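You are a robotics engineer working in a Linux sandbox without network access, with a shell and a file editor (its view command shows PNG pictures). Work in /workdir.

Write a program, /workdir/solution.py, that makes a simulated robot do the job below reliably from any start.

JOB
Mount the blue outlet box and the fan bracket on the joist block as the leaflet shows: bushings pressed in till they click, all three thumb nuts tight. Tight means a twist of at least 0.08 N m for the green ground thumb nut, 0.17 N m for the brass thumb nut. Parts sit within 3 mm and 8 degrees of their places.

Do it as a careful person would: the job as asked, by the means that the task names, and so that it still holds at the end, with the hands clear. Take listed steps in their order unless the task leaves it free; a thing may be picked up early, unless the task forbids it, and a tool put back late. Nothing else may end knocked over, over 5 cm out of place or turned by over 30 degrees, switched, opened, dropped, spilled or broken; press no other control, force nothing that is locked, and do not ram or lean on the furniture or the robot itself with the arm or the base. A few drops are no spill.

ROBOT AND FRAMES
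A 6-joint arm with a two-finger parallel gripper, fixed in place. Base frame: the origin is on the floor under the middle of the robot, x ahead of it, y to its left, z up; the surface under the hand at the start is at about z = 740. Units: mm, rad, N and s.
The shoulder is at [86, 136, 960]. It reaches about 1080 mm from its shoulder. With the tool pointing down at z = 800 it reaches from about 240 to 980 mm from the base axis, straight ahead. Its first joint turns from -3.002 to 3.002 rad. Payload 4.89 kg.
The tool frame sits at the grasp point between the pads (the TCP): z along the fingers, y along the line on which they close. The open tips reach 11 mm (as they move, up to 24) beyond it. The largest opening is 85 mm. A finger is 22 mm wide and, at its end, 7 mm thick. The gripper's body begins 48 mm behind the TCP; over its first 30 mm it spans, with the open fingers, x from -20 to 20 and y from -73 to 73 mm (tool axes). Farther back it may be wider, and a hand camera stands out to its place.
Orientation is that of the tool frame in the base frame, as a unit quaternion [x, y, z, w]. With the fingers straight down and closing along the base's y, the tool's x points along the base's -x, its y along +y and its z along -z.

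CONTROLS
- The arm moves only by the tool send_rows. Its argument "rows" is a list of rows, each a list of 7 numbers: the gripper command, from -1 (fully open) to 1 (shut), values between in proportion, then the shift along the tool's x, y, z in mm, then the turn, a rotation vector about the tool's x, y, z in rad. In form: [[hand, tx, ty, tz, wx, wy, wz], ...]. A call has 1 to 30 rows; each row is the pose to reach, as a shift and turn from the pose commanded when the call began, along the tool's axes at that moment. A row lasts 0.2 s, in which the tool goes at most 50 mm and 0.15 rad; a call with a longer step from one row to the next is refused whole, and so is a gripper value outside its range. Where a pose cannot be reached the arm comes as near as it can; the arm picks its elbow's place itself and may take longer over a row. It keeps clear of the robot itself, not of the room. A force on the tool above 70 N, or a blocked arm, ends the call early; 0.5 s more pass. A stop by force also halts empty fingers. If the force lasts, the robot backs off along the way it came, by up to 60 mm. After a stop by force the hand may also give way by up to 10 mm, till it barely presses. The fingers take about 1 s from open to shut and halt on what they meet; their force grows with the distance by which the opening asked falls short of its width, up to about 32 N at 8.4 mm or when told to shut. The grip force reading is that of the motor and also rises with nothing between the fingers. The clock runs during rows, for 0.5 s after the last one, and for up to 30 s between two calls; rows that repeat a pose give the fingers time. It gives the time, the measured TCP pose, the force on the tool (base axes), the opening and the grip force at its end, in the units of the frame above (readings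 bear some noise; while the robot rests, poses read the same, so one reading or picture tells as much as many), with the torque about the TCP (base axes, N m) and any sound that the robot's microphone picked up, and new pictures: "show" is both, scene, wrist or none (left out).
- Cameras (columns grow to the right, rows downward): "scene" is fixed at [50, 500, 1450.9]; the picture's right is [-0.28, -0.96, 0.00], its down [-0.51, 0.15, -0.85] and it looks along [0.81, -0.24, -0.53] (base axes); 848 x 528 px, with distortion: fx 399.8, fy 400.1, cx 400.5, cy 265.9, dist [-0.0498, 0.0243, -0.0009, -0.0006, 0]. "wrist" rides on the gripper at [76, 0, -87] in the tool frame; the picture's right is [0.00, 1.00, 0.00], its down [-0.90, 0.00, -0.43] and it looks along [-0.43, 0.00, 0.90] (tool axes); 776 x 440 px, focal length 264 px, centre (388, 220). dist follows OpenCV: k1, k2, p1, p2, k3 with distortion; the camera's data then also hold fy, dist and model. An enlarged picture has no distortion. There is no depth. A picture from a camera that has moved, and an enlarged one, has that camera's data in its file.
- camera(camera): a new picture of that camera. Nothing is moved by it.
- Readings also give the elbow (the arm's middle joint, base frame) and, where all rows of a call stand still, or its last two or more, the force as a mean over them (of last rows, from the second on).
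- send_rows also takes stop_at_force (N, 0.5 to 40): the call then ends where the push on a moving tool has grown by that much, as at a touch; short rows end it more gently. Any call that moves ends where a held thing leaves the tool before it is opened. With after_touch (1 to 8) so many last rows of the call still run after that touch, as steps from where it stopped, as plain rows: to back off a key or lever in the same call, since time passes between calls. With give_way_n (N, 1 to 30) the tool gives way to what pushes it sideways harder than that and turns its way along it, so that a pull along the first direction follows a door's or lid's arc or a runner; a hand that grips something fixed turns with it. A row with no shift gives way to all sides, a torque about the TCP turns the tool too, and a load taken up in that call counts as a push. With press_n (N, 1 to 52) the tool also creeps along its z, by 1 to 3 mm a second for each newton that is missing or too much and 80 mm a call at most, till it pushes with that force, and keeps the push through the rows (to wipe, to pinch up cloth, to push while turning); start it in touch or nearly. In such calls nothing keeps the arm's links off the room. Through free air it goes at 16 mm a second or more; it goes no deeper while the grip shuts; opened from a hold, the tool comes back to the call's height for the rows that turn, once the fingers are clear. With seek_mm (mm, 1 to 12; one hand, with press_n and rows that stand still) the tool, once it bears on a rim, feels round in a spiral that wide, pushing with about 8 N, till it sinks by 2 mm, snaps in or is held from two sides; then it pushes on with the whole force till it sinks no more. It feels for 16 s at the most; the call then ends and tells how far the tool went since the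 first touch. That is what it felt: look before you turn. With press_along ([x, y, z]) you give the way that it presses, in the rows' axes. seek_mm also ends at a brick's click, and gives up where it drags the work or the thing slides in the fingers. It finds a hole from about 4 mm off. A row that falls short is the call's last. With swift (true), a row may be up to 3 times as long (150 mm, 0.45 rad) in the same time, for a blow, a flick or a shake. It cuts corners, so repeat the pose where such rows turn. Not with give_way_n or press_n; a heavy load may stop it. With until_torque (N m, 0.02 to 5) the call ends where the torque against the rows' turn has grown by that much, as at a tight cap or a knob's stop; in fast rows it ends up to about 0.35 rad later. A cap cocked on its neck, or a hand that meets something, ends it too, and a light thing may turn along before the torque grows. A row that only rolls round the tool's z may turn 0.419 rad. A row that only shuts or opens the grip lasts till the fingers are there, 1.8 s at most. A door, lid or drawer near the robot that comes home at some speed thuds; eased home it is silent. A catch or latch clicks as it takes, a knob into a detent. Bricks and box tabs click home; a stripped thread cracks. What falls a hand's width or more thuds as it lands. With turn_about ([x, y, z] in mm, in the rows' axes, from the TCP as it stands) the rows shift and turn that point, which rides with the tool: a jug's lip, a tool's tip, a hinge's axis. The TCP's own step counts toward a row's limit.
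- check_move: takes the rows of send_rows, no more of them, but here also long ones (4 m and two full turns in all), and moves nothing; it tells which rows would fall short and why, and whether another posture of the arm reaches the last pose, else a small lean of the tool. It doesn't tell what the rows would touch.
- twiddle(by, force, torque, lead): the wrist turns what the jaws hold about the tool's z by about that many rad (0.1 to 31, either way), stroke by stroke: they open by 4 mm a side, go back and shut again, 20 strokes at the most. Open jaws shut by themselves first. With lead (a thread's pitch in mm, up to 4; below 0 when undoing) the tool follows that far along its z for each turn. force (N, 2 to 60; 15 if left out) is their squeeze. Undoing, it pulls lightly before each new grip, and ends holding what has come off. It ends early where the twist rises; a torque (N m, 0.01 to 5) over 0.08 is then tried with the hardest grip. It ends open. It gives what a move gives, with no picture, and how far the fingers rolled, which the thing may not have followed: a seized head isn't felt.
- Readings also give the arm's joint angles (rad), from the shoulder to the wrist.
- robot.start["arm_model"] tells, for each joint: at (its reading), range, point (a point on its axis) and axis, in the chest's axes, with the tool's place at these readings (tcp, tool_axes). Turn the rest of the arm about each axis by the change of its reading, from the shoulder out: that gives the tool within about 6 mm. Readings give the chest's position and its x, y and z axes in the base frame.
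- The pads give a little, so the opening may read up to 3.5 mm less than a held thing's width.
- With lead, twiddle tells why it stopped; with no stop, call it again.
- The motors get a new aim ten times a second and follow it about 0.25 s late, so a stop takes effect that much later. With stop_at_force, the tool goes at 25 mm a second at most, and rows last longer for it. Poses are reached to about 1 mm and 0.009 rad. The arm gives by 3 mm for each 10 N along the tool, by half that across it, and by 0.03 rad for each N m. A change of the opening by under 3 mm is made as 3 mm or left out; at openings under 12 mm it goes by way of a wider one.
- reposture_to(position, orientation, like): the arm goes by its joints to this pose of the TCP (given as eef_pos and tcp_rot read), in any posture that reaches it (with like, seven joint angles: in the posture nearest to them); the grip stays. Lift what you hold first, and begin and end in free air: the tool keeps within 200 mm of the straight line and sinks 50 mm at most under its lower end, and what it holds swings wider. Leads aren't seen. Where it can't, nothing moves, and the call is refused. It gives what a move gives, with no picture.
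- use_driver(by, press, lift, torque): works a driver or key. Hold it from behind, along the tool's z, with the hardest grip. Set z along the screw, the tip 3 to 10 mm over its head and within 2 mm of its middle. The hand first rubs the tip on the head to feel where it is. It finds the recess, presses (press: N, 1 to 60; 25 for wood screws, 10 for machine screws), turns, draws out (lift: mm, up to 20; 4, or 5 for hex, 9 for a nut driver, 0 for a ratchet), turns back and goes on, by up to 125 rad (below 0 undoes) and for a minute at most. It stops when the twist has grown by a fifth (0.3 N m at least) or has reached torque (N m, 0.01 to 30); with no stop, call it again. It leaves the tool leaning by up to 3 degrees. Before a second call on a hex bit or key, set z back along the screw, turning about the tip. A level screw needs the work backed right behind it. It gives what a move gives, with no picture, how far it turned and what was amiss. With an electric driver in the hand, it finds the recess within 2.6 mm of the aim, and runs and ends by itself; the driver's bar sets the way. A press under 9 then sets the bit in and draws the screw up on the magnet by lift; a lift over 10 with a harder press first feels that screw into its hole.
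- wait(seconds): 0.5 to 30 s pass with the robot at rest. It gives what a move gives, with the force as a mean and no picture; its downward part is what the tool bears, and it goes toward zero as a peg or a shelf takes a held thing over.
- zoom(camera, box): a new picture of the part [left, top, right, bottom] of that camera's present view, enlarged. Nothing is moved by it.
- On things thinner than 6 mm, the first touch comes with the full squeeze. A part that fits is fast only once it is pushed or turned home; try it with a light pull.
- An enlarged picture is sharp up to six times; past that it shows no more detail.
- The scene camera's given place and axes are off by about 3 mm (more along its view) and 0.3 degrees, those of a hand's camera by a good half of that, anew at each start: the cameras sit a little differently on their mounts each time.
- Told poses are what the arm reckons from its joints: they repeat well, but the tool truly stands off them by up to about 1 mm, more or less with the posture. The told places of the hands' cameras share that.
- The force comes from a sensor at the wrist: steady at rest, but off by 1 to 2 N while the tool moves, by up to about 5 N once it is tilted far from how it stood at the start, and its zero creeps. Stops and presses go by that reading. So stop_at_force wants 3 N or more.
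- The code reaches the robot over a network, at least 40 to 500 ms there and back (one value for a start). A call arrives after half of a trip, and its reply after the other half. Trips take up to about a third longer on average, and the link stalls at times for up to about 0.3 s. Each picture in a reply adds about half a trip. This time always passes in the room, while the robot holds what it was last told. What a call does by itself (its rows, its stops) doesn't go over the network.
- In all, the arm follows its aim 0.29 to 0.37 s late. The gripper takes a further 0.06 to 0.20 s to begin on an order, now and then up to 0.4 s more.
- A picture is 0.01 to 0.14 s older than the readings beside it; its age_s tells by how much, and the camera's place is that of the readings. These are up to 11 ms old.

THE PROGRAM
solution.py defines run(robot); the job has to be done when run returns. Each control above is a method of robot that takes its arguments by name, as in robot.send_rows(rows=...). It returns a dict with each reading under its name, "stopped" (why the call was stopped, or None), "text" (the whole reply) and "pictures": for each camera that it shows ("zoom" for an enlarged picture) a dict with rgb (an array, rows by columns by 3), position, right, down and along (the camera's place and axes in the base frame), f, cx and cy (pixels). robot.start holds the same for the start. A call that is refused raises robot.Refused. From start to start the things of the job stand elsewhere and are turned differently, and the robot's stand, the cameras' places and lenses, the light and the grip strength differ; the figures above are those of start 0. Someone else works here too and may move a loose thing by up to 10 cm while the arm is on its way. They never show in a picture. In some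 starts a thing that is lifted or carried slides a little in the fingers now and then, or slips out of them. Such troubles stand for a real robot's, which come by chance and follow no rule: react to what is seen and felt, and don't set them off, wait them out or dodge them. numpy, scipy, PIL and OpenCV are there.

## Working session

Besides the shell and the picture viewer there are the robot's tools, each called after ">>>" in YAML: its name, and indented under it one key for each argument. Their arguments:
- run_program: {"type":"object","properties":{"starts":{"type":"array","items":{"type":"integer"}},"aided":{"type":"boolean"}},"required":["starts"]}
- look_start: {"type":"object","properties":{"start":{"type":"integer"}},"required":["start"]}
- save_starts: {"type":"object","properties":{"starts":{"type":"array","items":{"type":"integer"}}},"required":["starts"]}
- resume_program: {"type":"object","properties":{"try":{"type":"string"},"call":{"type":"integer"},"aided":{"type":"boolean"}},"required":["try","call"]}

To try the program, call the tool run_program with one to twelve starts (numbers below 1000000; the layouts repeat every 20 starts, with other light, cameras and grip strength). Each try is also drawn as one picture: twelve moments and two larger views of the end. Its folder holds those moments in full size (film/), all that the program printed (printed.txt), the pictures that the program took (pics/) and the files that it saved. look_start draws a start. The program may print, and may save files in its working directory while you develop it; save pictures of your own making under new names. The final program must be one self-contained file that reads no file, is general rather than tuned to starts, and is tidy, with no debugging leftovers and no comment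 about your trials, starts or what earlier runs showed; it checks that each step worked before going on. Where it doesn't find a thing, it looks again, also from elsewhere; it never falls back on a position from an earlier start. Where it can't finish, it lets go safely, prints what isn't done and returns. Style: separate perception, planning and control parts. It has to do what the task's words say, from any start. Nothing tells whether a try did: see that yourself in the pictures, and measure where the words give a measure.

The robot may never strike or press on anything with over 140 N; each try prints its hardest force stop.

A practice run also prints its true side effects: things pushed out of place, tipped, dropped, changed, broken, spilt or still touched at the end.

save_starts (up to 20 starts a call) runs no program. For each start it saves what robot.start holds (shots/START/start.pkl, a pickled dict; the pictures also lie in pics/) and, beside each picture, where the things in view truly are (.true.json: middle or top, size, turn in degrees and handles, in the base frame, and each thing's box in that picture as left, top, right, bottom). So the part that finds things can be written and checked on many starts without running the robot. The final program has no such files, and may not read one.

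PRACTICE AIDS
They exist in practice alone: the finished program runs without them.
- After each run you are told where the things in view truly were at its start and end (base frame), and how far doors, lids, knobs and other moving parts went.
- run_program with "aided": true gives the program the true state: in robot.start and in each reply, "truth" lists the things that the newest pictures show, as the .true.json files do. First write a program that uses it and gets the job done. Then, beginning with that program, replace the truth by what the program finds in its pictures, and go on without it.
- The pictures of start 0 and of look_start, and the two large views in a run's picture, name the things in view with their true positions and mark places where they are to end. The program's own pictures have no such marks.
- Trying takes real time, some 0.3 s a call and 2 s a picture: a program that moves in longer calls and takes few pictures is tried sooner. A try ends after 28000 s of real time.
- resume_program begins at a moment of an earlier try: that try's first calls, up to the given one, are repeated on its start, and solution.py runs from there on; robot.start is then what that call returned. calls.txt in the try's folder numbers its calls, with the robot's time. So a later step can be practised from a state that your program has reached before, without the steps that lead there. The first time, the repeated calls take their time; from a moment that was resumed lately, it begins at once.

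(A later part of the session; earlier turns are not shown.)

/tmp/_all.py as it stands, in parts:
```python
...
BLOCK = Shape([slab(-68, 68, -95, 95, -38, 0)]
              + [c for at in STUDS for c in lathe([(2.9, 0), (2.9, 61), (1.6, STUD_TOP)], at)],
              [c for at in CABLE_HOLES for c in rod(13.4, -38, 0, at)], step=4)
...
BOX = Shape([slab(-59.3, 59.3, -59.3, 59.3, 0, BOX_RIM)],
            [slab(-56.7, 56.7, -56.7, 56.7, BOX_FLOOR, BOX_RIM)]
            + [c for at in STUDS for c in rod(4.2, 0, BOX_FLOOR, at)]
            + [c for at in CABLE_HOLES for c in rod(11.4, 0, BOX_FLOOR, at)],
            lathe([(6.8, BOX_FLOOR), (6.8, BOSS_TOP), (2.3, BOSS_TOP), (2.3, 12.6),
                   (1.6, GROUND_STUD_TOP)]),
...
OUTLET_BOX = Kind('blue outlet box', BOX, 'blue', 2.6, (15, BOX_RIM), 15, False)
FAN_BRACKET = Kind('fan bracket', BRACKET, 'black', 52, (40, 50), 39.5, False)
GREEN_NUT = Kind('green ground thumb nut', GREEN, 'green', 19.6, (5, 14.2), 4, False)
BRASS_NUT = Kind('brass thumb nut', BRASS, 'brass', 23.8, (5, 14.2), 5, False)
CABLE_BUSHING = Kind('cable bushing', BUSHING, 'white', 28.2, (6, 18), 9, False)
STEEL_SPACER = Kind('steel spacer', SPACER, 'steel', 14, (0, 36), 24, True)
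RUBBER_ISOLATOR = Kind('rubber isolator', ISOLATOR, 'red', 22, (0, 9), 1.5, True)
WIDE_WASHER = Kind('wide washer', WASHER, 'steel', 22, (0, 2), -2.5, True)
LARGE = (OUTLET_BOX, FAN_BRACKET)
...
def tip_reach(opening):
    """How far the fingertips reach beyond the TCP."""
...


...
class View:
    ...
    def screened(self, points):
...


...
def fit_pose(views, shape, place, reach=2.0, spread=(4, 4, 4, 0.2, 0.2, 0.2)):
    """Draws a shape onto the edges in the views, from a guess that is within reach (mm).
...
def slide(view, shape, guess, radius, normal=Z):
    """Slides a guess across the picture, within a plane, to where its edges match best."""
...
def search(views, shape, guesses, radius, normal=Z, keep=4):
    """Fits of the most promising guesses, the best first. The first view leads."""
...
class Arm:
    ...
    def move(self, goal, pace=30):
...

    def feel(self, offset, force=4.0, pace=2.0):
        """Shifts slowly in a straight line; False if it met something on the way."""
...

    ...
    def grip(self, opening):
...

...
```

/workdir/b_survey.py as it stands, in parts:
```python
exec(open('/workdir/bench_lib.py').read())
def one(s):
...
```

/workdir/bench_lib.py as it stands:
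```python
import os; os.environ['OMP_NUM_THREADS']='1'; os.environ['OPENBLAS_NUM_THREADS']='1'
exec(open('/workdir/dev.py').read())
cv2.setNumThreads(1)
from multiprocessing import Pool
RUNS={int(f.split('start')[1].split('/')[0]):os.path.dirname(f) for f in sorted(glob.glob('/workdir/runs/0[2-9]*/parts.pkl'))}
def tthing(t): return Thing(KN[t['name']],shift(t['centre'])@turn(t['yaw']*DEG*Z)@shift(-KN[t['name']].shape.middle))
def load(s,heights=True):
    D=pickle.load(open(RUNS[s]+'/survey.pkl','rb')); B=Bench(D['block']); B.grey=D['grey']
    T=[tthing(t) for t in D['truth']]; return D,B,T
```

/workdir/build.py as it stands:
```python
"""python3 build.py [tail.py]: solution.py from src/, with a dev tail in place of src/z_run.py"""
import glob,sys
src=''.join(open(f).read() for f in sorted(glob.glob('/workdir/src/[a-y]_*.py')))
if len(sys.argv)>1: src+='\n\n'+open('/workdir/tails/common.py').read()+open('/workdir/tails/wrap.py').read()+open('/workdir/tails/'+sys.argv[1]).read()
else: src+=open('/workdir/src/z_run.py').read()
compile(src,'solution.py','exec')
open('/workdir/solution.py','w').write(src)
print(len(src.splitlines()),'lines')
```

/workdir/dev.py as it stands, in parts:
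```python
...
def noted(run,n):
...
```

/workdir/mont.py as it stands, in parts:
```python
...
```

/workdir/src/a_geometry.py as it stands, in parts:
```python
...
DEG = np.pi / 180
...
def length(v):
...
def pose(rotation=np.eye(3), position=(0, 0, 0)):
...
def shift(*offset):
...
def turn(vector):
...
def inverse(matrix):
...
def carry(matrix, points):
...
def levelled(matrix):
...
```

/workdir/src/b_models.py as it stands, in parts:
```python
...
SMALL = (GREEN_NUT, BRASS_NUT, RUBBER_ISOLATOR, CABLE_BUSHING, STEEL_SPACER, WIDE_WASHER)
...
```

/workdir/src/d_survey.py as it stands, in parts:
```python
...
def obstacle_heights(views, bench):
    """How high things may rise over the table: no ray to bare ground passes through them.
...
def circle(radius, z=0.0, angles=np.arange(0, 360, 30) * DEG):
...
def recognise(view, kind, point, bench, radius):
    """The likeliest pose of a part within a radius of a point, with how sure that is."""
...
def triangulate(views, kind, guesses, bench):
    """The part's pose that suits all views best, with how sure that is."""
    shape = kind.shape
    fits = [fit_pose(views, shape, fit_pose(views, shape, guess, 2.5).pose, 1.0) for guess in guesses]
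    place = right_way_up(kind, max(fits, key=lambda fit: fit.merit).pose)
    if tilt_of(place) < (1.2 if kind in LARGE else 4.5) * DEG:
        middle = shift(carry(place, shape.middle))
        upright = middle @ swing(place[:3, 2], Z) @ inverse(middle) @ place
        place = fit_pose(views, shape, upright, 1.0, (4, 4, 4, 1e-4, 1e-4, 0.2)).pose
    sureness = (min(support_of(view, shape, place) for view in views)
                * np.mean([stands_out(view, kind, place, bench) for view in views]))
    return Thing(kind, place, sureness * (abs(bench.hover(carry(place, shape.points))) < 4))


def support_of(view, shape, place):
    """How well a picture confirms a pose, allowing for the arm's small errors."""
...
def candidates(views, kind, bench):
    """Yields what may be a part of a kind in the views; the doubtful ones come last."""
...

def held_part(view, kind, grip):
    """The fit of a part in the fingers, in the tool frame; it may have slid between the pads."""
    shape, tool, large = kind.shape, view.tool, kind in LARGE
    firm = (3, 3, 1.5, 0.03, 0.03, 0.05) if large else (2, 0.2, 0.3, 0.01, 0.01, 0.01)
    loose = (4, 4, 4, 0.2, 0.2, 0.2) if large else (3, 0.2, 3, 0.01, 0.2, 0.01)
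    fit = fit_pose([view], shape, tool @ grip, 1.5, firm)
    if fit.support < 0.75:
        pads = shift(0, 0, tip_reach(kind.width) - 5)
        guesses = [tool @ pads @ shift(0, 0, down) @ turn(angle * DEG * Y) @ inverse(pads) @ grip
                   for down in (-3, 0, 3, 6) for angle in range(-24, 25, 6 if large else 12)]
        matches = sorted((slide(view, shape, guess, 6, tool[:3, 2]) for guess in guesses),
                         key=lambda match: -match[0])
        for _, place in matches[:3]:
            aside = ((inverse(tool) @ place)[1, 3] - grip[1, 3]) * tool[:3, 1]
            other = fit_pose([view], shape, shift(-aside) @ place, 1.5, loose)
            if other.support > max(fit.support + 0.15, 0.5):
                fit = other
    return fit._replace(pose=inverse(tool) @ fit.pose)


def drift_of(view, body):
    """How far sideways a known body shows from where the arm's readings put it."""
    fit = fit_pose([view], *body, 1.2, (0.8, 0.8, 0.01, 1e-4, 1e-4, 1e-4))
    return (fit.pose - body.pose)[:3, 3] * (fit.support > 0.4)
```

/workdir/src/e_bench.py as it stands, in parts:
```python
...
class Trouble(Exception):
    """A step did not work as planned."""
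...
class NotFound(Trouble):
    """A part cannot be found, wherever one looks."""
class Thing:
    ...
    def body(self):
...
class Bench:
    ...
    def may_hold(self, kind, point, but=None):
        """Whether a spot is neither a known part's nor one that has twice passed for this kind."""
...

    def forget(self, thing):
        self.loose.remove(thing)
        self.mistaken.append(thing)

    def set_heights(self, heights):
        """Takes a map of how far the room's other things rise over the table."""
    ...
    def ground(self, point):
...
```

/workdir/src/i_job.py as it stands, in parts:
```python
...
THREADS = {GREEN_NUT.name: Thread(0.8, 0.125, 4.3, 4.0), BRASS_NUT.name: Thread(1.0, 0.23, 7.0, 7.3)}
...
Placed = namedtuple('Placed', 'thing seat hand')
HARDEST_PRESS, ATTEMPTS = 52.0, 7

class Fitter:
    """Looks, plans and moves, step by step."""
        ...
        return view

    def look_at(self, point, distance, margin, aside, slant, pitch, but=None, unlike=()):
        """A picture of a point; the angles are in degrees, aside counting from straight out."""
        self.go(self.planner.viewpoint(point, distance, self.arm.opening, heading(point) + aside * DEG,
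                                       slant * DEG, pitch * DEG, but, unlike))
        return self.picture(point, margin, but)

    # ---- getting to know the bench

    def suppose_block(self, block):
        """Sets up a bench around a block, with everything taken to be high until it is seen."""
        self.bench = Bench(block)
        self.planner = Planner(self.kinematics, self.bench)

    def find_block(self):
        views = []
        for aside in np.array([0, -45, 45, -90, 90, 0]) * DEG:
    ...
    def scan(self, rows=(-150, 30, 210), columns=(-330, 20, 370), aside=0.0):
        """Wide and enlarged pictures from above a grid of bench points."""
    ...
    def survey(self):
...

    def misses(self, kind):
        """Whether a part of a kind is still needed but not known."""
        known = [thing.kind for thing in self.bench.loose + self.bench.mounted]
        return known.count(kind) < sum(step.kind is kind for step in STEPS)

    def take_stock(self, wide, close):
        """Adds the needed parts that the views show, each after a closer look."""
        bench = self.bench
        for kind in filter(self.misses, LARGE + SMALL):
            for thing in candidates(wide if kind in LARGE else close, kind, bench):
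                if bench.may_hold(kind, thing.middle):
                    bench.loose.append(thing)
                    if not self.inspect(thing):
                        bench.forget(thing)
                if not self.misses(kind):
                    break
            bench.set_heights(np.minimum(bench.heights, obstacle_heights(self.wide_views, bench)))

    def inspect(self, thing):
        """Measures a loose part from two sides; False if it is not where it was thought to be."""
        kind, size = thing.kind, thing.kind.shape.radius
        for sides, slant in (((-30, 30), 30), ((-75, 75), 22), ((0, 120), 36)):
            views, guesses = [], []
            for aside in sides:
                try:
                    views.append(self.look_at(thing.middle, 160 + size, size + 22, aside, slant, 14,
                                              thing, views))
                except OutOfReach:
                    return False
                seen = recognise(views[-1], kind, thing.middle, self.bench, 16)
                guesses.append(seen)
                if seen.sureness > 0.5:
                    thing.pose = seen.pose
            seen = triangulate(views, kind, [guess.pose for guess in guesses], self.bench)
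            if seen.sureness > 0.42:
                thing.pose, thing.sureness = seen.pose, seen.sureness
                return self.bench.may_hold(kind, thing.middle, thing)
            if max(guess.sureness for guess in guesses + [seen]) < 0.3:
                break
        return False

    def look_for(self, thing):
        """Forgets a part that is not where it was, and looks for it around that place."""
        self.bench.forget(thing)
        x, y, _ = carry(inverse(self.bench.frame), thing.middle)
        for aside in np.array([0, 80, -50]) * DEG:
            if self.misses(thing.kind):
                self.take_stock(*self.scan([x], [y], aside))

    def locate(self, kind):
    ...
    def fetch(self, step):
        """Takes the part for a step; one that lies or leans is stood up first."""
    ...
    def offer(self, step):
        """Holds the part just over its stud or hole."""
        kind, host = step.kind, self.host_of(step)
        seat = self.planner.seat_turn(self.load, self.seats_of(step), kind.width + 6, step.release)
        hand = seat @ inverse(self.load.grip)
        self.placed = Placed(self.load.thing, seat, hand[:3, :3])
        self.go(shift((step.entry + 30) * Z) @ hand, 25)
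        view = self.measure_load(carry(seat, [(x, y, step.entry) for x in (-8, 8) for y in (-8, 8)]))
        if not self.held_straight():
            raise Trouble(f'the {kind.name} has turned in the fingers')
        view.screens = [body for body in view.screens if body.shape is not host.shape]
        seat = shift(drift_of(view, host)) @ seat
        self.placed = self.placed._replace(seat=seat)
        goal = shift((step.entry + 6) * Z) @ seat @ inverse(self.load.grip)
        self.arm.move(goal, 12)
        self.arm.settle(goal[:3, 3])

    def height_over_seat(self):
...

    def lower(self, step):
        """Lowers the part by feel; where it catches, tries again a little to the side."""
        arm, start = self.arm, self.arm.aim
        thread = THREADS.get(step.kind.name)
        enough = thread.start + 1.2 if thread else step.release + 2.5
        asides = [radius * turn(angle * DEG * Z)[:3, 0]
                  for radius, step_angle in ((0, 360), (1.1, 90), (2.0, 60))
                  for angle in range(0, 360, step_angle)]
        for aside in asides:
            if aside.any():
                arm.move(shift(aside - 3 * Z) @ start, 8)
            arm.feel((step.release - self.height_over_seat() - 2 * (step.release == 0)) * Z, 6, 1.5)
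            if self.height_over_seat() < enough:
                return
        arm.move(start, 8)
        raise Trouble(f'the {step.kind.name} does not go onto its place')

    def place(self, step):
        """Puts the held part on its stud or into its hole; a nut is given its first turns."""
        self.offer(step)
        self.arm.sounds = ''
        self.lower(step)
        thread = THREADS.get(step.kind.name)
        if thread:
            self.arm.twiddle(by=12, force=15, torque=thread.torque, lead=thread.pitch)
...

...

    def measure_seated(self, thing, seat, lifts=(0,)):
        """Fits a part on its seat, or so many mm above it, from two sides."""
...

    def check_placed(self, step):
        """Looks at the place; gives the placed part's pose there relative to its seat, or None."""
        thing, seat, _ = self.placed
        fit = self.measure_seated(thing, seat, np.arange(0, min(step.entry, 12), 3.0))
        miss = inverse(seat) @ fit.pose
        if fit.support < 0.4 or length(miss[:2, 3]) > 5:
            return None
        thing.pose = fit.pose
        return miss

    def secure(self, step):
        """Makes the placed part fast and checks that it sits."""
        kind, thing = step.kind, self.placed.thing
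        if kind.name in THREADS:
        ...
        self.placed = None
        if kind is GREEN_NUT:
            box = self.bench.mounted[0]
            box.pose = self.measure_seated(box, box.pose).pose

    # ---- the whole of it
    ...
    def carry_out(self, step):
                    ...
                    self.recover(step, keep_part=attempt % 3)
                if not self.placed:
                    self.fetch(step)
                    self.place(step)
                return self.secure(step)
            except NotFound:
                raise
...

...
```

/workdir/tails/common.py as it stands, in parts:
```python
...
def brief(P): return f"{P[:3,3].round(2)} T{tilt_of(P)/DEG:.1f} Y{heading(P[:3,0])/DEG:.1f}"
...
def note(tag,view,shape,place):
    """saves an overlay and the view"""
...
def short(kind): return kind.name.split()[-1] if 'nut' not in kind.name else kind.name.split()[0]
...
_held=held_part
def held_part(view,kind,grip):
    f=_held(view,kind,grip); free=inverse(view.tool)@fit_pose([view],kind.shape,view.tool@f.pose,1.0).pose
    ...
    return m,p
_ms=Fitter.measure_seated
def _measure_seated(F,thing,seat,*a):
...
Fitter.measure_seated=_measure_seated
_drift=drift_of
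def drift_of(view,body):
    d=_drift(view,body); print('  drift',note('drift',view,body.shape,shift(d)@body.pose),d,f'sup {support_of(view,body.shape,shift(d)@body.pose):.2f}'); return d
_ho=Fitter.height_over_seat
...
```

View /tmp/m.png

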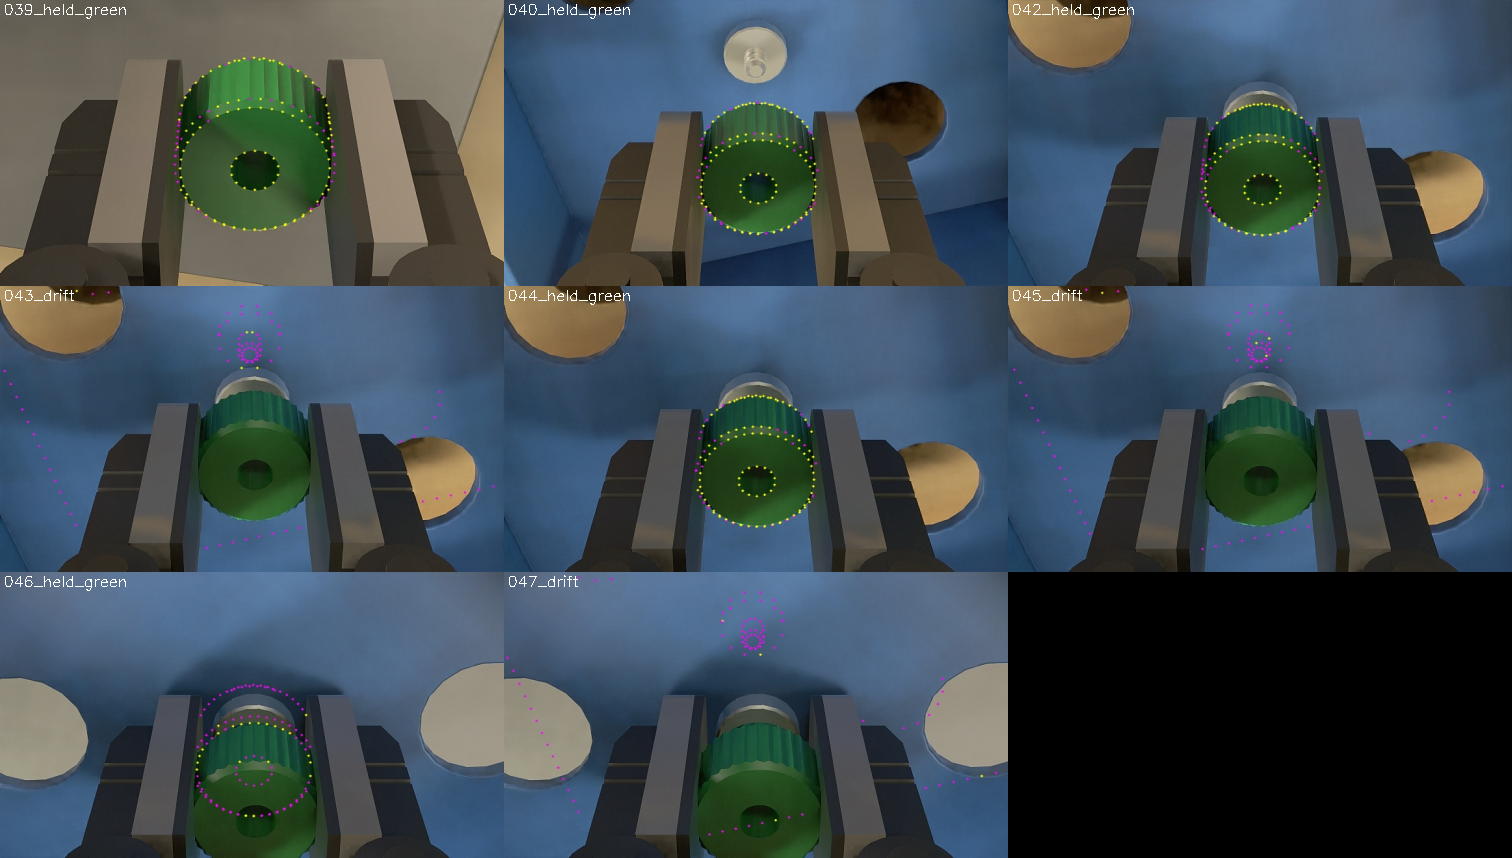

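```bash
cd /workdir && python3 - <<'E'
import glob,re,numpy as np,collections
np.set_printoptions(precision=2,suppress=True,linewidth=200)
S=collections.defaultdict(list)
for d in sorted(glob.glob('runs/01[5-9]*')+glob.glob('runs/025*')):
    step='';prev=None
    for l in open(d+'/printed.txt'):
        if l.startswith('====='): step=' '.join(l.split()[2:-2]); 
        if l.startswith('  grasp'): prev=None; lean=int(l.split()[2])
        if l.startswith('  held'):
            v=[np.array(x.split(),float) for x in re.findall(r'\[([^\]]*)\]',l)]
            sup=float(l.split('sup')[1].split()[0]); op=float(l.split()[-1])
            fit,was,rot,free,frot=v
            if lean==0: S[step,prev is None].append(np.r_[fit-was,free-was,rot[1],sup])
            if np.abs(fit-was).max()>1.0 or np.abs(rot).max()>2 or sup<0.4: print(d[5:],step,'lean',lean,'first' if prev is None else 'later',l.split()[1],fit-was,rot,'free',free-was,frot,sup,op)
            prev=fit
for k in sorted(S): A=np.array(S[k]); print(k,len(A),np.median(A,0),A.std(0))
E
```

```text
017_start44 blue outlet box lean 0 first 15 [ 0.19  0.64 -1.14] [ 0.69  0.71 -0.13] free [ 0.21  0.71 -1.28] [ 0.81  0.7  -0.11] 0.82 2.9
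017_start44 rubber isolator lean 0 first 72 [-0.17  0.02  0.05] [-0.    0.09  0.  ] free [-1.3   0.28  1.62] [-0.05 -0.6   0.  ] 0.37 20.2
017_start49 cable bushing lean -36 first 67 [-0.74  0.02  0.56] [ 0.14 -0.58 -0.  ] free [-1.32  0.06  0.8 ] [ 0.48 -1.77  0.  ] 0.33 28.3
025_start104 green ground thumb nut lean 0 later 40 [1.34 0.   0.25] [-0.04  0.16 -0.  ] free [0.23 0.25 1.86] [ 0.77 -0.06 -2.22] 0.63 19.2
025_start104 green ground thumb nut lean 0 later 46 [-0.66 -0.04 -0.01] [ 0.06  0.01 -0.  ] free [ 0.21 -0.26 -1.29] [-0.46  0.14 -0.  ] 0.16 18.5
025_start105 fan bracket lean 0 later 97 [-0.41  0.07  2.71] [ 0.06 -0.67 -3.89] free [-0.4   0.04  2.68] [ 0.03 -0.67 -3.92] 0.75 51.7
025_start109 cable bushing lean -24 first 48 [-0.58 -0.05  0.04] [ 0.09  0.27 -0.  ] free [ 0.18 -0.11 -1.08] [-0.1   1.01  1.83] 0.31 28.3
025_start111 cable bushing lean 0 first 45 [-0.08  0.06  0.22] [-0.05  2.3  -0.  ] free [0.01 0.09 0.13] [0.05 2.4  0.11] 0.57 28.1
025_start111 rubber isolator lean 0 later 74 [-0.05 -0.01  0.06] [ 0.03  0.1  -0.  ] free [-1.06  0.12  1.51] [ 0.39 -0.28 -0.  ] 0.38 19.7
('blue outlet box', False) 8 [ 0.03  0.08 -0.09  0.03  0.1  -0.1   0.03  0.81] [0.05 0.07 0.15 0.05 0.07 0.17 0.09 0.02]
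('blue outlet box', True) 8 [-0.03  0.38 -0.46 -0.02  0.41 -0.63  0.11  0.84] [0.28 0.38 0.31 0.27 0.44 0.34 0.29 0.02]
('brass thumb nut', False) 13 [ 0.05  0.   -0.12  0.61 -0.04 -0.91 -0.15  0.54] [0.04 0.03 0.05 0.25 0.07 0.3  0.07 0.04]
('brass thumb nut', True) 13 [ 0.03 -0.01 -0.13  0.36 -0.02 -0.63 -0.13  0.54] [0.14 0.08 0.06 0.22 0.14 0.35 0.08 0.06]
('cable bushing', False) 14 [ 0.11  0.   -0.02  0.59 -0.01 -0.17  0.14  0.55] [0.06 0.02 0.05 0.35 0.05 0.32 0.12 0.04]
('cable bushing', True) 14 [-0.13 -0.01 -0.1   0.18  0.04 -0.59  0.07  0.49] [0.14 0.08 0.1  0.29 0.14 0.55 0.58 0.04]
('fan bracket', False) 6 [ 0.03 -0.01 -0.02  0.03 -0.01 -0.02  0.01  0.76] [0.17 0.05 1.02 0.16 0.04 1.01 0.26 0.02]
('fan bracket', True) 6 [-0.19 -0.04 -0.01 -0.19 -0.04 -0.02 -0.03  0.76] [0.32 0.17 0.15 0.32 0.17 0.16 0.06 0.02]
('green ground thumb nut', False) 11 [-0.05  0.    0.09 -0.09  0.    0.42  0.12  0.66] [0.5  0.02 0.1  0.26 0.15 0.88 0.11 0.15]
('green ground thumb nut', True) 8 [-0.13  0.06  0.13 -0.18  0.08  0.39  0.2   0.73] [0.22 0.09 0.07 0.31 0.18 0.3  0.11 0.04]
('rubber isolator', False) 12 [-0.05  0.    0.08 -1.06  0.04  1.48  0.1   0.49] [0.02 0.04 0.03 0.25 0.15 0.33 0.05 0.06]
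('rubber isolator', True) 12 [-0.17  0.    0.09 -1.34 -0.01  1.57  0.13  0.51] [0.21 0.04 0.03 0.28 0.13 0.37 0.07 0.08]
('steel spacer', False) 13 [ 0.1   0.   -0.03  0.25  0.   -0.23  0.12  0.66] [0.05 0.09 0.04 0.19 0.15 0.31 0.04 0.08]
('steel spacer', True) 13 [-0.03 -0.05 -0.03  0.11 -0.07 -0.28  0.02  0.68] [0.22 0.15 0.07 0.2  0.3  0.37 0.1  0.11]
('wide washer', False) 12 [ 0.   -0.01 -0.02  0.01 -0.01 -0.03  0.    0.75] [0.03 0.01 0.05 0.23 0.01 0.35 0.08 0.04]
('wide washer', True) 12 [ 0.03  0.02 -0.01 -0.01  0.03 -0.03 -0.04  0.79] [0.13 0.12 0.06 0.19 0.13 0.29 0.14 0.05]
```

```bash
cd /workdir && ls runs/025_start109 runs/020_start6* | head -60; python3 - <<'E'
exec(open('/workdir/bench_lib.py').read())
for s in sorted(RUNS):
    D=pickle.load(open(RUNS[s]+'/survey.pkl','rb'))
    for t,aim,views in pickle.load(open(RUNS[s]+'/parts.pkl','rb')):
        for k,(d,tr) in enumerate(views):
            same=[x for x in tr if x.get('name')==t['name']]
            if not any(length(np.subtract(x['centre'],t['centre']))<3 for x in same): print(s,k,t['name'],t['centre'],[x['centre'] for x in same])
E
grep -n "has moved" -B6 -A12 runs/025_start109/printed.txt | cut -c1-220
```

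```text
runs/020_start64:
calls.txt
film
film.png
parts.pkl
pics
printed.txt
scan1.pkl
solution.py
survey.pkl

runs/020_start65:
calls.txt
film
film.png
parts.pkl
pics
printed.txt
scan1.pkl
solution.py
survey.pkl

runs/025_start109:
base.pkl
calls.txt
film
film.png
notes
pics
printed.txt
scan1.pkl
scan2.pkl
solution.py
state_step0.pkl
state_step1.pkl
state_step10.pkl
state_step11.pkl
state_step12.pkl
state_step2.pkl
state_step3.pkl
state_step4.pkl
state_step5.pkl
state_step6.pkl
state_step7.pkl
state_step8.pkl
state_step9.pkl
state_survey.pkl
172-  height 3.37 lateral [-0.28 -0.01]
173-  check [116, 117] [ 0.15 -0.09 -0.01] T0.3 Y-0.0 sup 0.89 in block [-41.71  41.71  50.99]
174-## saved step10 at call 466, pics 148, t=1214.5
175-===== 11 brass thumb nut real 1424s
176-  inspect [118, 119] brass thumb nut [ 454.6 -504.1  756.7] [ 454.62 -504.14  749.19] T0.0 Y-0.0 sure 0.73 hover 0.1 guesses [0, 0]
177-  grasp lean 0 tilt 0 facing -42 open 35.8 at [ 454.62 -504.14  778.61]
178:Trying again: the brass thumb nut has moved.
179-  inspect [120, 121] brass thumb nut [ 471.  -490.4  757.2] [ 471.02 -490.35  749.66] T0.0 Y0.0 sure 0.00 hover 0.5 guesses [0, 0]
180-  scan 2 ([np.float64(30.229408656339842)], [np.float64(-295.05845403068173)], np.float64(0.0)) {}
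181-  cand brass thumb nut [ 506. -491.  757.] T0 0.79
182-  inspect [122, 123] brass thumb nut [ 505.9 -491.2  756.8] [ 505.88 -491.24  749.34] T0.0 Y0.2 sure 0.74 hover 0.2 guesses [0, 0]
183-  inspect [124, 125] brass thumb nut [ 506.2 -491.5  756.2] [ 506.2  -491.47  748.71] T0.0 Y-0.3 sure 0.68 hover -0.4 guesses [0, 0]
184-  grasp lean 0 tilt 0 facing -44 open 35.8 at [ 506.2  -491.47  778.13]
185-  held 126 [-0.   -0.08 28.57] was [-0.02  0.   28.79] rot [ 0.17 -0.09 -0.  ] sup 0.43 free [ 0.77 -0.08 27.55] [ 0.45  0.13 -0.12] open 24.0
186-  held 127 [ 0.13 -0.1  28.37] was [-0.   -0.08 28.57] rot [ 0.01 -0.21  0.  ] sup 0.44 free [ 0.67 -0.12 27.6 ] [-0.07 -0.29  0.  ] open 24.0
187-  drift 128 [0. 0. 0.] sup 0.32
188-  height 15.72 lateral [-0.05 -0.42]
189-   [505] send_rows {'stop_at_force': 6} 12 p [641.8, -334.2, 883.2] F [0.6, -0.1, 0.5] T [-0.08, 0.06, 0.0] o 22.8 24.3 stopped in row 8: the force on the tool changed by as much as was asked; the commanded pose now 
190-  height 6.72 lateral [-0.15 -0.32]
```

```bash
cd /workdir && grep -h "^  drift" runs/01[5-9]*/printed.txt runs/025*/printed.txt | awk '{print $NF}' | sort -n | head -30 | tr '\n' ' '; echo; grep -h "^  check" runs/01[5-9]*/printed.txt runs/025*/printed.txt | awk '{for(i=1;i<=NF;i++) if($i=="sup") print $(i+1)}' | sort -n | head -30 | tr '\n' ' '; echo;  for r in 105 109 111; do echo == $r; grep -E "=====|height|check|drift" runs/025_start$r/printed.txt | cut -c1-120 | awk '/=====/{printf "\n%s %s %s: ",$2,$3,$4} /height/{printf "h%s ",$2} /drift/{printf "d%s ",$NF} /check/{$1="";$2="";$3="";printf "| %s ",$0}'; done
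```

```text
0.03 0.03 0.04 0.29 0.32 0.33 0.37 0.37 0.39 0.48 0.49 0.50 0.53 0.53 0.55 0.58 0.58 0.58 0.60 0.60 0.61 0.62 0.63 0.64 0.64 0.64 0.65 0.66 0.66 0.67 
0.05 0.51 0.51 0.53 0.53 0.53 0.57 0.57 0.57 0.58 0.58 0.59 0.59 0.60 0.60 0.61 0.61 0.62 0.62 0.62 0.64 0.64 0.64 0.65 0.66 0.66 0.67 0.67 0.67 0.67 
== 105

0 blue outlet: d0.98 h68.25 h1.55 |    [-0.22 -0.32 0.39] T0.4 Y-0.2 sup 0.87 in block [-0.24 -0.44 0.39] 
1 green ground: d0.64 h12.05 h4.25 |    [-0.03 0.64 -0.56] T0.3 Y-6.0 sup 0.82 in block [-0.3 0.06 6.84] |    [-0.38 0.66 -0.1 ] T0.1 Y1.0 sup 0.89 in block [-0.62 0.22 0.3 ] 
2 cable bushing: d0.63 h11.55 h1.35 |    [-0.26 -1.38 -0.44] T1.6 Y-1.6 sup 0.67 in block [27.79 27.03 -3.57] 
3 cable bushing: d0.50 h12.13 h1.13 |    [ 0.05 -0.3 -0.51] T1.2 Y-0.1 sup 0.62 in block [-28.17 -28.68 -3.38] 
4 steel spacer: d0.85 h64.89 h13.29 |    [ 0.2 -0.91 0.2 ] T0.1 Y10.2 sup 0.92 in block [ 41.57 -42.93 3.2 ] 
5 steel spacer: d0.84 h65.35 h12.25 |    [ 0.61 -0.66 -0.09] T0.3 Y0.4 sup 0.77 in block [-41.97 41.04 2.91] 
6 rubber isolator: d0.69 h29.12 h-0.58 |    [ 0.09 -0.12 0.22] T0.2 Y-1.0 sup 0.89 in block [ 41.92 -42. 39.22] 
7 rubber isolator: d0.80 h28.96 h-0.14 |    [-0.27 0.08 0.96] T0.5 Y2.8 sup 0.80 in block [-42.39 42.28 39.96] 
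8 fan bracket: d0.99 h19.76 h-0.34 |    [-0.08 0.02 -0.06] T0.1 Y0.0 sup 0.70 in block [-0.04 0.29 47.94] 
9 wide washer: d0.75 h16.51 h3.41 |    [-0.63 0.45 0.03] T0.3 Y-0.0 sup 0.87 in block [ 41.34 -41.26 51.03] 
10 wide washer: d0.70 h16.84 h3.64 |    [ 0.6 -0.28 0.07] T0.5 Y-0.0 sup 0.88 in block [-41.77 41.42 51.07] 
11 brass thumb: d0.68 h15.30 h6.40 |    [ 0.47 0.25 -0.13] T0.8 Y1.2 sup 0.68 in block [ 42.14 -41.78 52.87] 
12 brass thumb: d0.79 h15.09 h6.89 |    [0.47 0.35 0.06] T1.2 Y2.5 sup 0.59 in block [-41.74 42.07 53.06] == 109

0 blue outlet: d0.97 h68.17 h0.96 |    [-0.21 -0.25 0.04] T0.2 Y0.1 sup 0.84 in block [0.26 0.08 0.04] 
1 green ground: d0.65 h12.65 h4.55 |    [ 0.43 -0.3 0.14] T0.6 Y-6.6 sup 0.68 in block [ 1.28 -0.28 7.17] |    [-0.82 0.05 -0.12] T0.2 Y1.8 sup 0.87 in block [ 1.08 0.03 -0.08] 
2 cable bushing: d0.53 h11.73 h1.03 |    [-0.2 -0.38 -0.42] T1.3 Y-1.6 sup 0.62 in block [-26.19 -28.99 -3.87] 
3 cable bushing: d0.37 h12.23 h0.83 |    [ 0.08 -0.38 -0.01] T1.0 Y0.9 sup 0.70 in block [28.47 28.75 -3.33] 
4 steel spacer: d0.48 h64.95 h13.85 |    [ 2.01 0.12 -0.25] T0.1 Y-5.9 sup 0.78 in block [ 43.96 -41.51 2.75] 
5 steel spacer: d0.84 h65.24 h12.74 |    [ 0.41 0.19 -0.17] T0.1 Y1.8 sup 0.78 in block [-40.68 42.02 2.83] 
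6 rubber isolator: d0.81 h28.55 h-0.45 |    [ 0.22 -0.11 -0.29] T0.4 Y0.6 sup 0.87 in block [ 43.35 -41.92 38.71] 
7 rubber isolator: d0.78 h29.10 h-0.80 |    [-0.54 0.18 -0. ] T0.3 Y-1.4 sup 0.88 in block [-41.76 41.48 39. ] 
8 fan bracket: d0.58 h20.28 h-0.12 |    [ 0.06 0.35 -0.56] T0.1 Y0.1 sup 0.65 in block [ 0.16 0.23 47.44] 
9 wide washer: d0.33 h16.99 h3.89 |    [0.34 0.18 0.39] T0.3 Y0.0 sup 0.85 in block [ 42.37 -41.91 51.39] 
10 wide washer: d0.49 h17.37 h3.37 |    [ 0.15 -0.09 -0.01] T0.3 Y-0.0 sup 0.89 in block [-41.71 41.71 50.99] 
11 brass thumb: d0.32 h15.72 h6.72 |    [ 1.4 0.25 -0.67] T2.1 Y0.2 sup 0.53 in block [ 43.42 -42.12 52.33] 
12 brass thumb: d0.74 h14.75 h6.65 |    [ 0.87 -0.26 -0.33] T1.3 Y4.6 sup 0.53 in block [-40.68 41.26 52.67] == 111

0 blue outlet: d0.95 h67.80 h1.40 |    [ 0.57 -0. 0.33] T0.3 Y-0.1 sup 0.84 in block [ 0.5 -0.02 0.33] 
1 green ground: d0.60 h12.54 h4.44 |    [0.03 0.57 0.7 ] T0.4 Y0.8 sup 0.71 in block [0.18 0.51 8.03] |    [-0.05 0.29 -0.02] T0.1 Y1.6 sup 0.87 in block [0.45 0.27 0.32] 
2 cable bushing: d0.64 h12.35 h0.85 |    [-0.21 -0.75 0.07] T1.1 Y-0.3 sup 0.69 in block [27.88 28.61 -3.03] 
3 cable bushing: d0.69 h11.86 h1.26 |    [ 0.71 -0.61 -0.88] T1.5 Y3.3 sup 0.64 in block [-26.19 -28.54 -3.76] 
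4 steel spacer: d0.83 h64.82 h12.92 |    [-0.63 0.82 0.22] T0.1 Y-6.1 sup 0.91 in block [ 42.42 -40.62 3.22] 
5 steel spacer: d0.88 h64.86 h13.06 |    [-0.58 -0.2 0.26] T0.2 Y0.1 sup 0.74 in block [-42.21 41.57 3.26] 
6 rubber isolator: d0.77 h29.45 h-0.25 |    [ 0.05 0.4 -0.13] T0.1 Y-0.6 sup 0.90 in block [ 42.69 -40.83 38.87] 
7 rubber isolator: d0.82 h29.51 h0.11 |    [-0.33 -0.68 0.06] T0.5 Y-0.5 sup 0.71 in block [-41.96 41.55 39.06] 
8 fan bracket: d0.91 h19.94 h0.14 |    [ 1.02 0.57 -0.19] T0.1 Y-0.4 sup 0.67 in block [ 1.82 0.05 47.81] 
9 wide washer: d0.79 h17.50 h3.70 |    [ 0.42 -0.24 -0.13] T1.5 Y0.2 sup 0.72 in block [ 43.1 -41.68 50.87] 
10 wide washer: d0.75 h16.95 h3.75 |    [-0.27 -0.32 0.07] T1.8 Y-0.1 sup 0.66 in block [-41.93 42.07 51.07] 
11 brass thumb: d0.75 h15.24 h6.44 |    [ 0.56 0.42 -0.41] T1.3 Y-0.8 sup 0.61 in block [ 43.34 -41.2 52.59] 
12 brass thumb: d0.80 h15.01 h6.31 |    [0.38 0.15 0.33] T1.7 Y-4.0 sup 0.51 in block [-41.19 42.28 53.33] 
```

```bash
cd /workdir && python3 - <<'E'
s=open('src/d_survey.py').read()
a=s.index('def held_part'); 
s=s[:a]+'''def held_part(view, kind, grip):
    """The fit of a part in the fingers, in the tool frame; it may have slid between the pads."""
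    shape, tool, large = kind.shape, view.tool, kind in LARGE
    firm = (3, 3, 3, 0.03, 0.03, 0.05) if large else (0.35, 0.2, 2, 0.01, 0.01, 0.01)
    loose = (4, 4, 4, 0.2, 0.2, 0.2) if large else (2, 0.2, 3, 0.01, 0.2, 0.01)
    fit = max((fit_pose([view], shape, shift(-sunk * Z) @ tool @ grip, 1.5, firm)
               for sunk in (0, 2.5, 5)), key=lambda fit: fit.merit)
    if fit.support < 0.75:
        pads = shift(0, 0, tip_reach(kind.width) - 5)
        guesses = [tool @ pads @ shift(0, 0, down) @ turn(angle * DEG * Y) @ inverse(pads) @ grip
                   for down in (-3, 0, 3, 6) for angle in range(-24, 25, 6 if large else 12)]
        matches = sorted((slide(view, shape, guess, 6, tool[:3, 2]) for guess in guesses),
                         key=lambda match: -match[0])
        for _, place in matches[:3]:
            aside = ((inverse(tool) @ place)[1, 3] - grip[1, 3]) * tool[:3, 1] * (not large)
            other = fit_pose([view], shape, shift(-aside) @ place, 1.5, loose)
            if other.support > max(fit.support + 0.15, 0.5):
                fit = other
    return fit._replace(pose=inverse(tool) @ fit.pose)


def refit(views, shape, place, spread=(4, 4, 4, 0.2, 0.2, 0.2)):
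    """Fits a shape whose pose is known to a few mm."""
    return fit_pose(views, shape, fit_pose(views, shape, place, 2.5, spread).pose, 1.0, spread)


def drift_of(view, body):
    """How far sideways a known body shows from where the arm's readings put it; None if gone."""
    fit = fit_pose([view], *body, 1.5, (0.8, 0.8, 0.01, 1e-4, 1e-4, 1e-4))
    return (fit.pose - body.pose)[:3, 3] * (fit.support > 0.4) if fit.support > 0.12 else None
'''
s=s.replace("fits = [fit_pose(views, shape, fit_pose(views, shape, guess, 2.5).pose, 1.0) for guess in guesses]","fits = [refit(views, shape, guess) for guess in guesses]")
open('src/d_survey.py','w').write(s)

s=open('src/e_bench.py').read()
s=s.replace('''    def forget(self''','''    def move_block(self, block):
        """Takes a new pose of the block; what is mounted on it goes along."""
        for thing in self.mounted:
            thing.pose = block @ inverse(self.block) @ thing.pose
        self.block = block

    def forget(self''')
open('src/e_bench.py','w').write(s)

s=open('src/i_job.py').read()
s=s.replace('''    # ---- getting to know the bench
''','''    def look_twice(self, point, size, but=None):
        """Pictures from two sides of something of a size (its radius) at the block."""
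        views = []
        for aside in (-40, 40):
            views.append(self.look_at(point, 160 + size, size + 12, aside, 28, 14, but, views))
        return views

    # ---- getting to know the bench
''')
s=s.replace('''    def misses(self, kind):''','''    def follow_block(self):
        """Measures the block and the box on it anew: both can be pushed about."""
        bench, flat = self.bench, (4, 4, 0.01, 1e-4, 1e-4, 0.05)
        for _ in range(3):
            views = self.look_twice(carry(bench.block, 10 * Z), 95)
            for view in views:
                view.screens = [thing.body for thing in bench.mounted]
            block, support, _ = refit(views, BLOCK, bench.block, flat)
            if support > 0.45:
                bench.move_block(block)
                for box in bench.mounted[:1]:
                    for view in views:
                        del view.screens[0]
                    box.pose = refit(views, BOX, box.pose).pose
                return
            view = self.look_at(bench.block[:3, 3], 440, 200, 0, 20, 0)
            view.screens = []
            guesses = [bench.block @ turn(angle * DEG * Z) for angle in range(-40, 41, 8)]
            block, support, _ = search([view], BLOCK, guesses, 110)[0]
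            if support > 0.3:
                bench.move_block(shift((bench.block - block)[2, 3] * Z) @ levelled(block))
        raise NotFound('the joist block is not where it was')

    def misses(self, kind):''')
s=s.replace('''        seat = shift(drift_of(view, host)) @ seat
''','''        drift = drift_of(view, host)
        if drift is None:
            raise Trouble(f'the place for the {kind.name} has moved')
        seat = shift(drift) @ seat
''')
a=s.index('    def lower(self'); b=s.index('    def place(self')
s=s[:a]+'''    def lower(self, step):
        """Lowers the part by feel; where it catches, tries again a little to the side.

        A nut that stops at one height all round is on its thread, and must not be lifted again.
        """
        arm, start, heights = self.arm, self.arm.aim, []
        thread = THREADS.get(step.kind.name)
        enough = thread.start + 1.2 if thread else step.release + 2.5
        for aside in [0 * X, *circle(1.1)[::3], *circle(2.0)[::2], 0 * X]:
            if heights:
                arm.move(shift(aside - 3 * Z) @ start, 8)
            arm.feel((step.release - self.height_over_seat() - 2 * (step.release == 0)) * Z, 6, 1.5)
            heights.append(self.height_over_seat())
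            if heights[-1] < enough:
                return
        if not thread or max(heights) > step.entry + 4:
            arm.move(start, 8)
            raise Trouble(f'the {step.kind.name} does not go onto its place')

'''+s[b:]
a=s.index('    def measure_seated('); b=s.index('    def secure(self')
s=s[:a]+'''    def check_placed(self, step):
        """Looks at the place; gives the placed part's pose there relative to its seat, or None."""
        (thing, seat, _), shape = self.placed, step.kind.shape
        views = self.look_twice(carry(seat, shape.middle), shape.radius, thing)
        fit = max((refit(views, shape, shift(lift * Z) @ seat)
                   for lift in np.arange(0, min(step.entry, 12), 3)), key=lambda fit: fit.merit)
        miss = inverse(seat) @ fit.pose
        if fit.support < 0.35 or length(miss[:2, 3]) > 5:
            return None
        thing.pose = fit.pose
        return miss

'''+s[b:]
s=s.replace('''        if kind is GREEN_NUT:
            box = self.bench.mounted[0]
            box.pose = self.measure_seated(box, box.pose).pose
''','')
s=s.replace('''                if not self.placed:
                    self.fetch(step)
''','''                if not self.placed:
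                    if not self.load:
                        self.follow_block()
                    self.fetch(step)
''')
open('src/i_job.py','w').write(s)

s=open('tails/common.py').read()
a=s.index('_ms=Fitter.measure_seated'); b=s.index('_drift=drift_of')
s=s[:a]+'''_lt=Fitter.look_twice
def _look_twice(F,*a,**k): F.last_views=_lt(F,*a,**k); return F.last_views
Fitter.look_twice=_look_twice
_cp=Fitter.check_placed
def _check_placed(F,step):
    thing,seat,_=F.placed; m=_cp(F,step); P=seat if m is None else seat@m; shape=step.kind.shape
    print('  check',[note('check_'+short(thing.kind),v,shape,P) for v in F.last_views],'NONE' if m is None else brief(m),f'sup {fit_pose(F.last_views,shape,P,1.0).support:.2f}','in block',(inverse(F.bench.block)@P)[:3,3])
    return m
Fitter.check_placed=_check_placed
_fb=Fitter.follow_block
def _follow_block(F):
    old=F.bench.block; _fb(F); B=F.bench
    for v in F.last_views: v.screens=[t.body for t in B.mounted]
    print('  block',[note('block',v,BLOCK,B.block) for v in F.last_views],brief(inverse(old)@B.block),f'sup {fit_pose(F.last_views,BLOCK,B.block,1.0).support:.2f}','box',B.mounted and brief(inverse(B.block)@B.mounted[0].pose))
Fitter.follow_block=_follow_block
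'''+s[b:]
s=s.replace("d=_drift(view,body); print('  drift',note('drift',view,body.shape,shift(d)@body.pose),d,f'sup {support_of(view,body.shape,shift(d)@body.pose):.2f}'); return d",
"d=_drift(view,body); P=body.pose if d is None else shift(d)@body.pose; print('  drift',note('drift',view,body.shape,P),d,f'sup {support_of(view,body.shape,P):.2f}'); return d")
open('tails/common.py','w').write(s)
E
grep -n "def get_clear" -A45 src/i_job.py; cat nm.py; grep -n "def noted" -A12 dev.py
```

```text
446:    def get_clear(self):
447-        """Lifts the hand after a mishap and notes where a lost part may have fallen."""
448-        arm = self.arm
449-        arm.aim = arm.pose
450-        if self.load and not self.jaws_hold():
451-            thing = self.load.thing
452-            thing.pose, self.load = arm.pose @ self.load.grip, None
453-            thing.pose[2, 3] = self.bench.ground(thing.middle)
454-            arm.grip(thing.kind.width + 6)
455-        self.rise_to(arm.aim[2, 3] + 40, 12)
456-
457-    def recover(self, step, keep_part):
458-        """Sorts things out after a mishap: a part is left in its place only if it lies well there."""
459-        self.get_clear()
460-        if self.load and not keep_part:
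461-            self.set_down()
462-        elif self.placed and not self.load:
463-            miss = self.check_placed(step)
464-            if miss is not None:
465-                fastens = step.kind.name in THREADS or step.kind is CABLE_BUSHING
466-                highest = step.entry + 2 if fastens else 2.8
467-                if length(miss[:3, 3]) < highest and tilt_of(miss) < 6 * DEG * (1 + fastens):
468-                    return
469-        self.placed = None
470-
471-    def get_ready(self):
472-        """Surveys the bench, starting anew after a mishap."""
473-        for _ in range(3):
474-            try:
475-                return self.survey()
476-            except Trouble as trouble:
477-                print(f'Looking again: {trouble}.')
478-                self.get_clear()
479-        raise Trouble('the bench could not be surveyed')
480-
481-    def carry_out(self, step):
482-        """Does one step, trying again after mishaps."""
483-        for attempt in range(ATTEMPTS):
484-            try:
485-                if attempt:
486-                    self.recover(step, keep_part=attempt % 3)
487-                if not self.placed:
488-                    if not self.load:
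489-                        self.follow_block()
490-                    self.fetch(step)
491-                    self.place(step)
import sys,glob,cv2
from mont import mont
fs=[f for n in sys.argv[2:] for f in glob.glob(f'runs/{sys.argv[1]}*/notes/{int(n):03d}_*.jpg')]
mont(fs,'/tmp/m.png',2 if len(fs)<=4 else 3,0.9 if len(fs)<=4 else 0.65)
74:def noted(run,n):
75-    d=pickle.load(open(glob.glob(f'/workdir/runs/{run}*/notes/{n:03d}_*.pkl')[0],'rb')); v=unpack(d)
76-    v.screens=[(globals()[s],P) for s,P in d['screens']]; return v,globals()[d['shape']],d['place']
```

```bash
cd /workdir && cat > t25.py <<'E'
exec(open('/workdir/dev.py').read())
import re,collections
K={'box':OUTLET_BOX,'bracket':FAN_BRACKET,'green':GREEN_NUT,'brass':BRASS_NUT,'bushing':CABLE_BUSHING,'spacer':STEEL_SPACER,'isolator':RUBBER_ISOLATOR,'washer':WIDE_WASHER}
S=collections.defaultdict(list)
for run in ('025_start104','025_start105','025_start109','025_start111'):
    for l in open(f'runs/{run}/printed.txt'):
        if l.startswith('  held'):
            n=int(l.split()[1]); fit,was,rot,free,frot=[np.array(x.split(),float) for x in re.findall(r'\[([^\]]*)\]',l)]
            v,shape,P=noted(run,n); kind=next(k for k in K.values() if k.shape is shape)
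            g=inverse(v.tool)@P@turn(-rot*DEG); g[:3,3]=was
            f=held_part(v,kind,g); d=f.pose[:3,3]-was; S[kind.name].append(np.r_[d,f.support])
            if np.abs(d).max()>0.8: print(run,n,kind.name,d,f'{f.support:.2f}')
            for dz in (3,6):
                f2=held_part(v,kind,shift(v.tool[:3,:3].T@Z*dz)@g); e=f2.pose[:3,3]-f.pose[:3,3]
                if np.abs(e).max()>0.9: print('   slid',dz,run,n,kind.name,e,f'{f2.support:.2f} vs {f.support:.2f}')
for k in S: A=np.array(S[k]); print(k,len(A),np.median(A,0),A.std(0))
E
python3 t25.py
```

```text
025_start104 29 blue outlet box [ 0.03  0.44 -0.93] 0.87
025_start104 40 green ground thumb nut [-0.04  0.08  2.38] 0.74
025_start104 42 green ground thumb nut [-0.03  0.03  1.54] 0.74
025_start104 44 green ground thumb nut [-0.37 -0.01  0.82] 0.74
025_start104 46 green ground thumb nut [-0.04 -0.05 -0.98] 0.17
   slid 6 025_start104 46 green ground thumb nut [ -0.5    0.16 -11.28] 0.63 vs 0.17
   slid 3 025_start105 83 rubber isolator [-1.19  0.02  1.53] 0.64 vs 0.66
   slid 3 025_start105 86 rubber isolator [-1.87  0.05  2.82] 0.45 vs 0.41
   slid 6 025_start105 86 rubber isolator [-1.26  0.    1.92] 0.51 vs 0.41
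025_start105 97 fan bracket [-0.19  0.26  2.57] 0.60
   slid 6 025_start109 29 blue outlet box [ 0.19  0.09 -1.76] 0.69 vs 0.80
   slid 3 025_start109 58 cable bushing [ 0.3   0.   -1.01] 0.53 vs 0.47
   slid 6 025_start109 58 cable bushing [ 0.35  0.   -1.04] 0.53 vs 0.47
025_start111 45 cable bushing [-0.03  0.07 -0.98] 0.53
025_start111 80 rubber isolator [-0.77  0.    1.02] 0.42
   slid 6 025_start111 80 rubber isolator [ 0.94 -0.04 -1.47] 0.37 vs 0.42
blue outlet box 8 [ 0.04  0.13 -0.18  0.81] [0.2  0.27 0.3  0.03]
green ground thumb nut 13 [-0.12  0.    0.24  0.74] [0.14 0.06 0.8  0.15]
cable bushing 13 [ 0.04 -0.02 -0.2   0.53] [0.12 0.05 0.43 0.05]
steel spacer 15 [0.01 0.01 0.02 0.67] [0.1  0.14 0.28 0.08]
rubber isolator 15 [-0.22 -0.01  0.36  0.5 ] [0.16 0.04 0.32 0.07]
fan bracket 6 [ 0.04 -0.01 -0.01  0.74] [0.25 0.11 0.99 0.05]
wide washer 12 [-0.03 -0.02  0.11  0.72] [0.09 0.07 0.13 0.05]
brass thumb nut 12 [ 0.12 -0.01 -0.34  0.54] [0.11 0.05 0.21 0.04]
```

```bash
cd /workdir && python3 - <<'E'
s=open('src/d_survey.py').read()
s=s.replace("firm = (3, 3, 3, 0.03, 0.03, 0.05) if large","firm = (3, 3, 3, 0.1, 0.1, 0.1) if large")
s=s.replace('''def held_part(view''','''def strays(views, kind, bench):
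    """What may be a small part that has fallen on the block or into the box, the surest first."""
    found = []
    for view in views:
        for x, y in product(range(-60, 61, 20), range(-80, 81, 20)):
            point = carry(bench.block, (x, y, 0))
            point[2] = bench.ground(point) + 7
            if not view.screened(point[None])[0]:
                found.append(recognise(view, kind, point, bench, 12))
    return sorted((thing for thing in found if thing.sureness > 0.25),
                  key=lambda thing: -thing.sureness)[:8]


def held_part(view''')
open('src/d_survey.py','w').write(s)

s=open('src/i_job.py').read()
a=s.index('    def take_stock('); b=s.index('    def inspect(self')
s=s[:a]+'''    def adopt(self, suspects):
        """Takes a closer look at what may be parts of one kind, until enough of them are known."""
        for thing in suspects:
            if self.bench.may_hold(thing.kind, thing.middle):
                self.bench.loose.append(thing)
                if not self.inspect(thing):
                    self.bench.forget(thing)
            if not self.misses(thing.kind):
                return

    def take_stock(self, wide, close):
        """Adds the needed parts that the views show."""
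        bench = self.bench
        for kind in filter(self.misses, LARGE + SMALL):
            self.adopt(candidates(wide if kind in LARGE else close, kind, bench))
            bench.set_heights(np.minimum(bench.heights, obstacle_heights(self.wide_views, bench)))

'''+s[b:]
s=s.replace('''        self.bench.forget(thing)
        x, y, _ = carry(inverse(self.bench.frame), thing.middle)
        for aside in np.array([0, 80, -50]) * DEG:
            if self.misses(thing.kind):
                self.take_stock(*self.scan([x], [y], aside))
''','''        bench, kind = self.bench, thing.kind
        bench.forget(thing)
        x, y, _ = carry(inverse(bench.frame), thing.middle)
        for aside in np.array([0, 80, -50]) * DEG:
            if self.misses(kind):
                self.take_stock(*self.scan([x], [y], aside))
            if self.misses(kind) and kind in SMALL and np.hypot(x, y) < 150 and not aside:
                self.adopt(strays(self.look_twice(bench.block[:3, 3], 95), kind, bench))
''')
s=s.replace('''            miss = self.check_placed(step)
            if miss is not None:
                fastens''','''            miss = self.check_placed(step)
            if miss is None and self.inspect(self.placed.thing):
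                miss = inverse(self.placed.seat) @ self.placed.thing.pose
            if miss is not None:
                fastens''')
s=s.replace("HARDEST_PRESS, ATTEMPTS = 52.0, 7","HARDEST_PRESS, ATTEMPTS = 52.0, 9")
open('src/i_job.py','w').write(s)
E
python3 build.py full.py
```

```text
2228 lines
```

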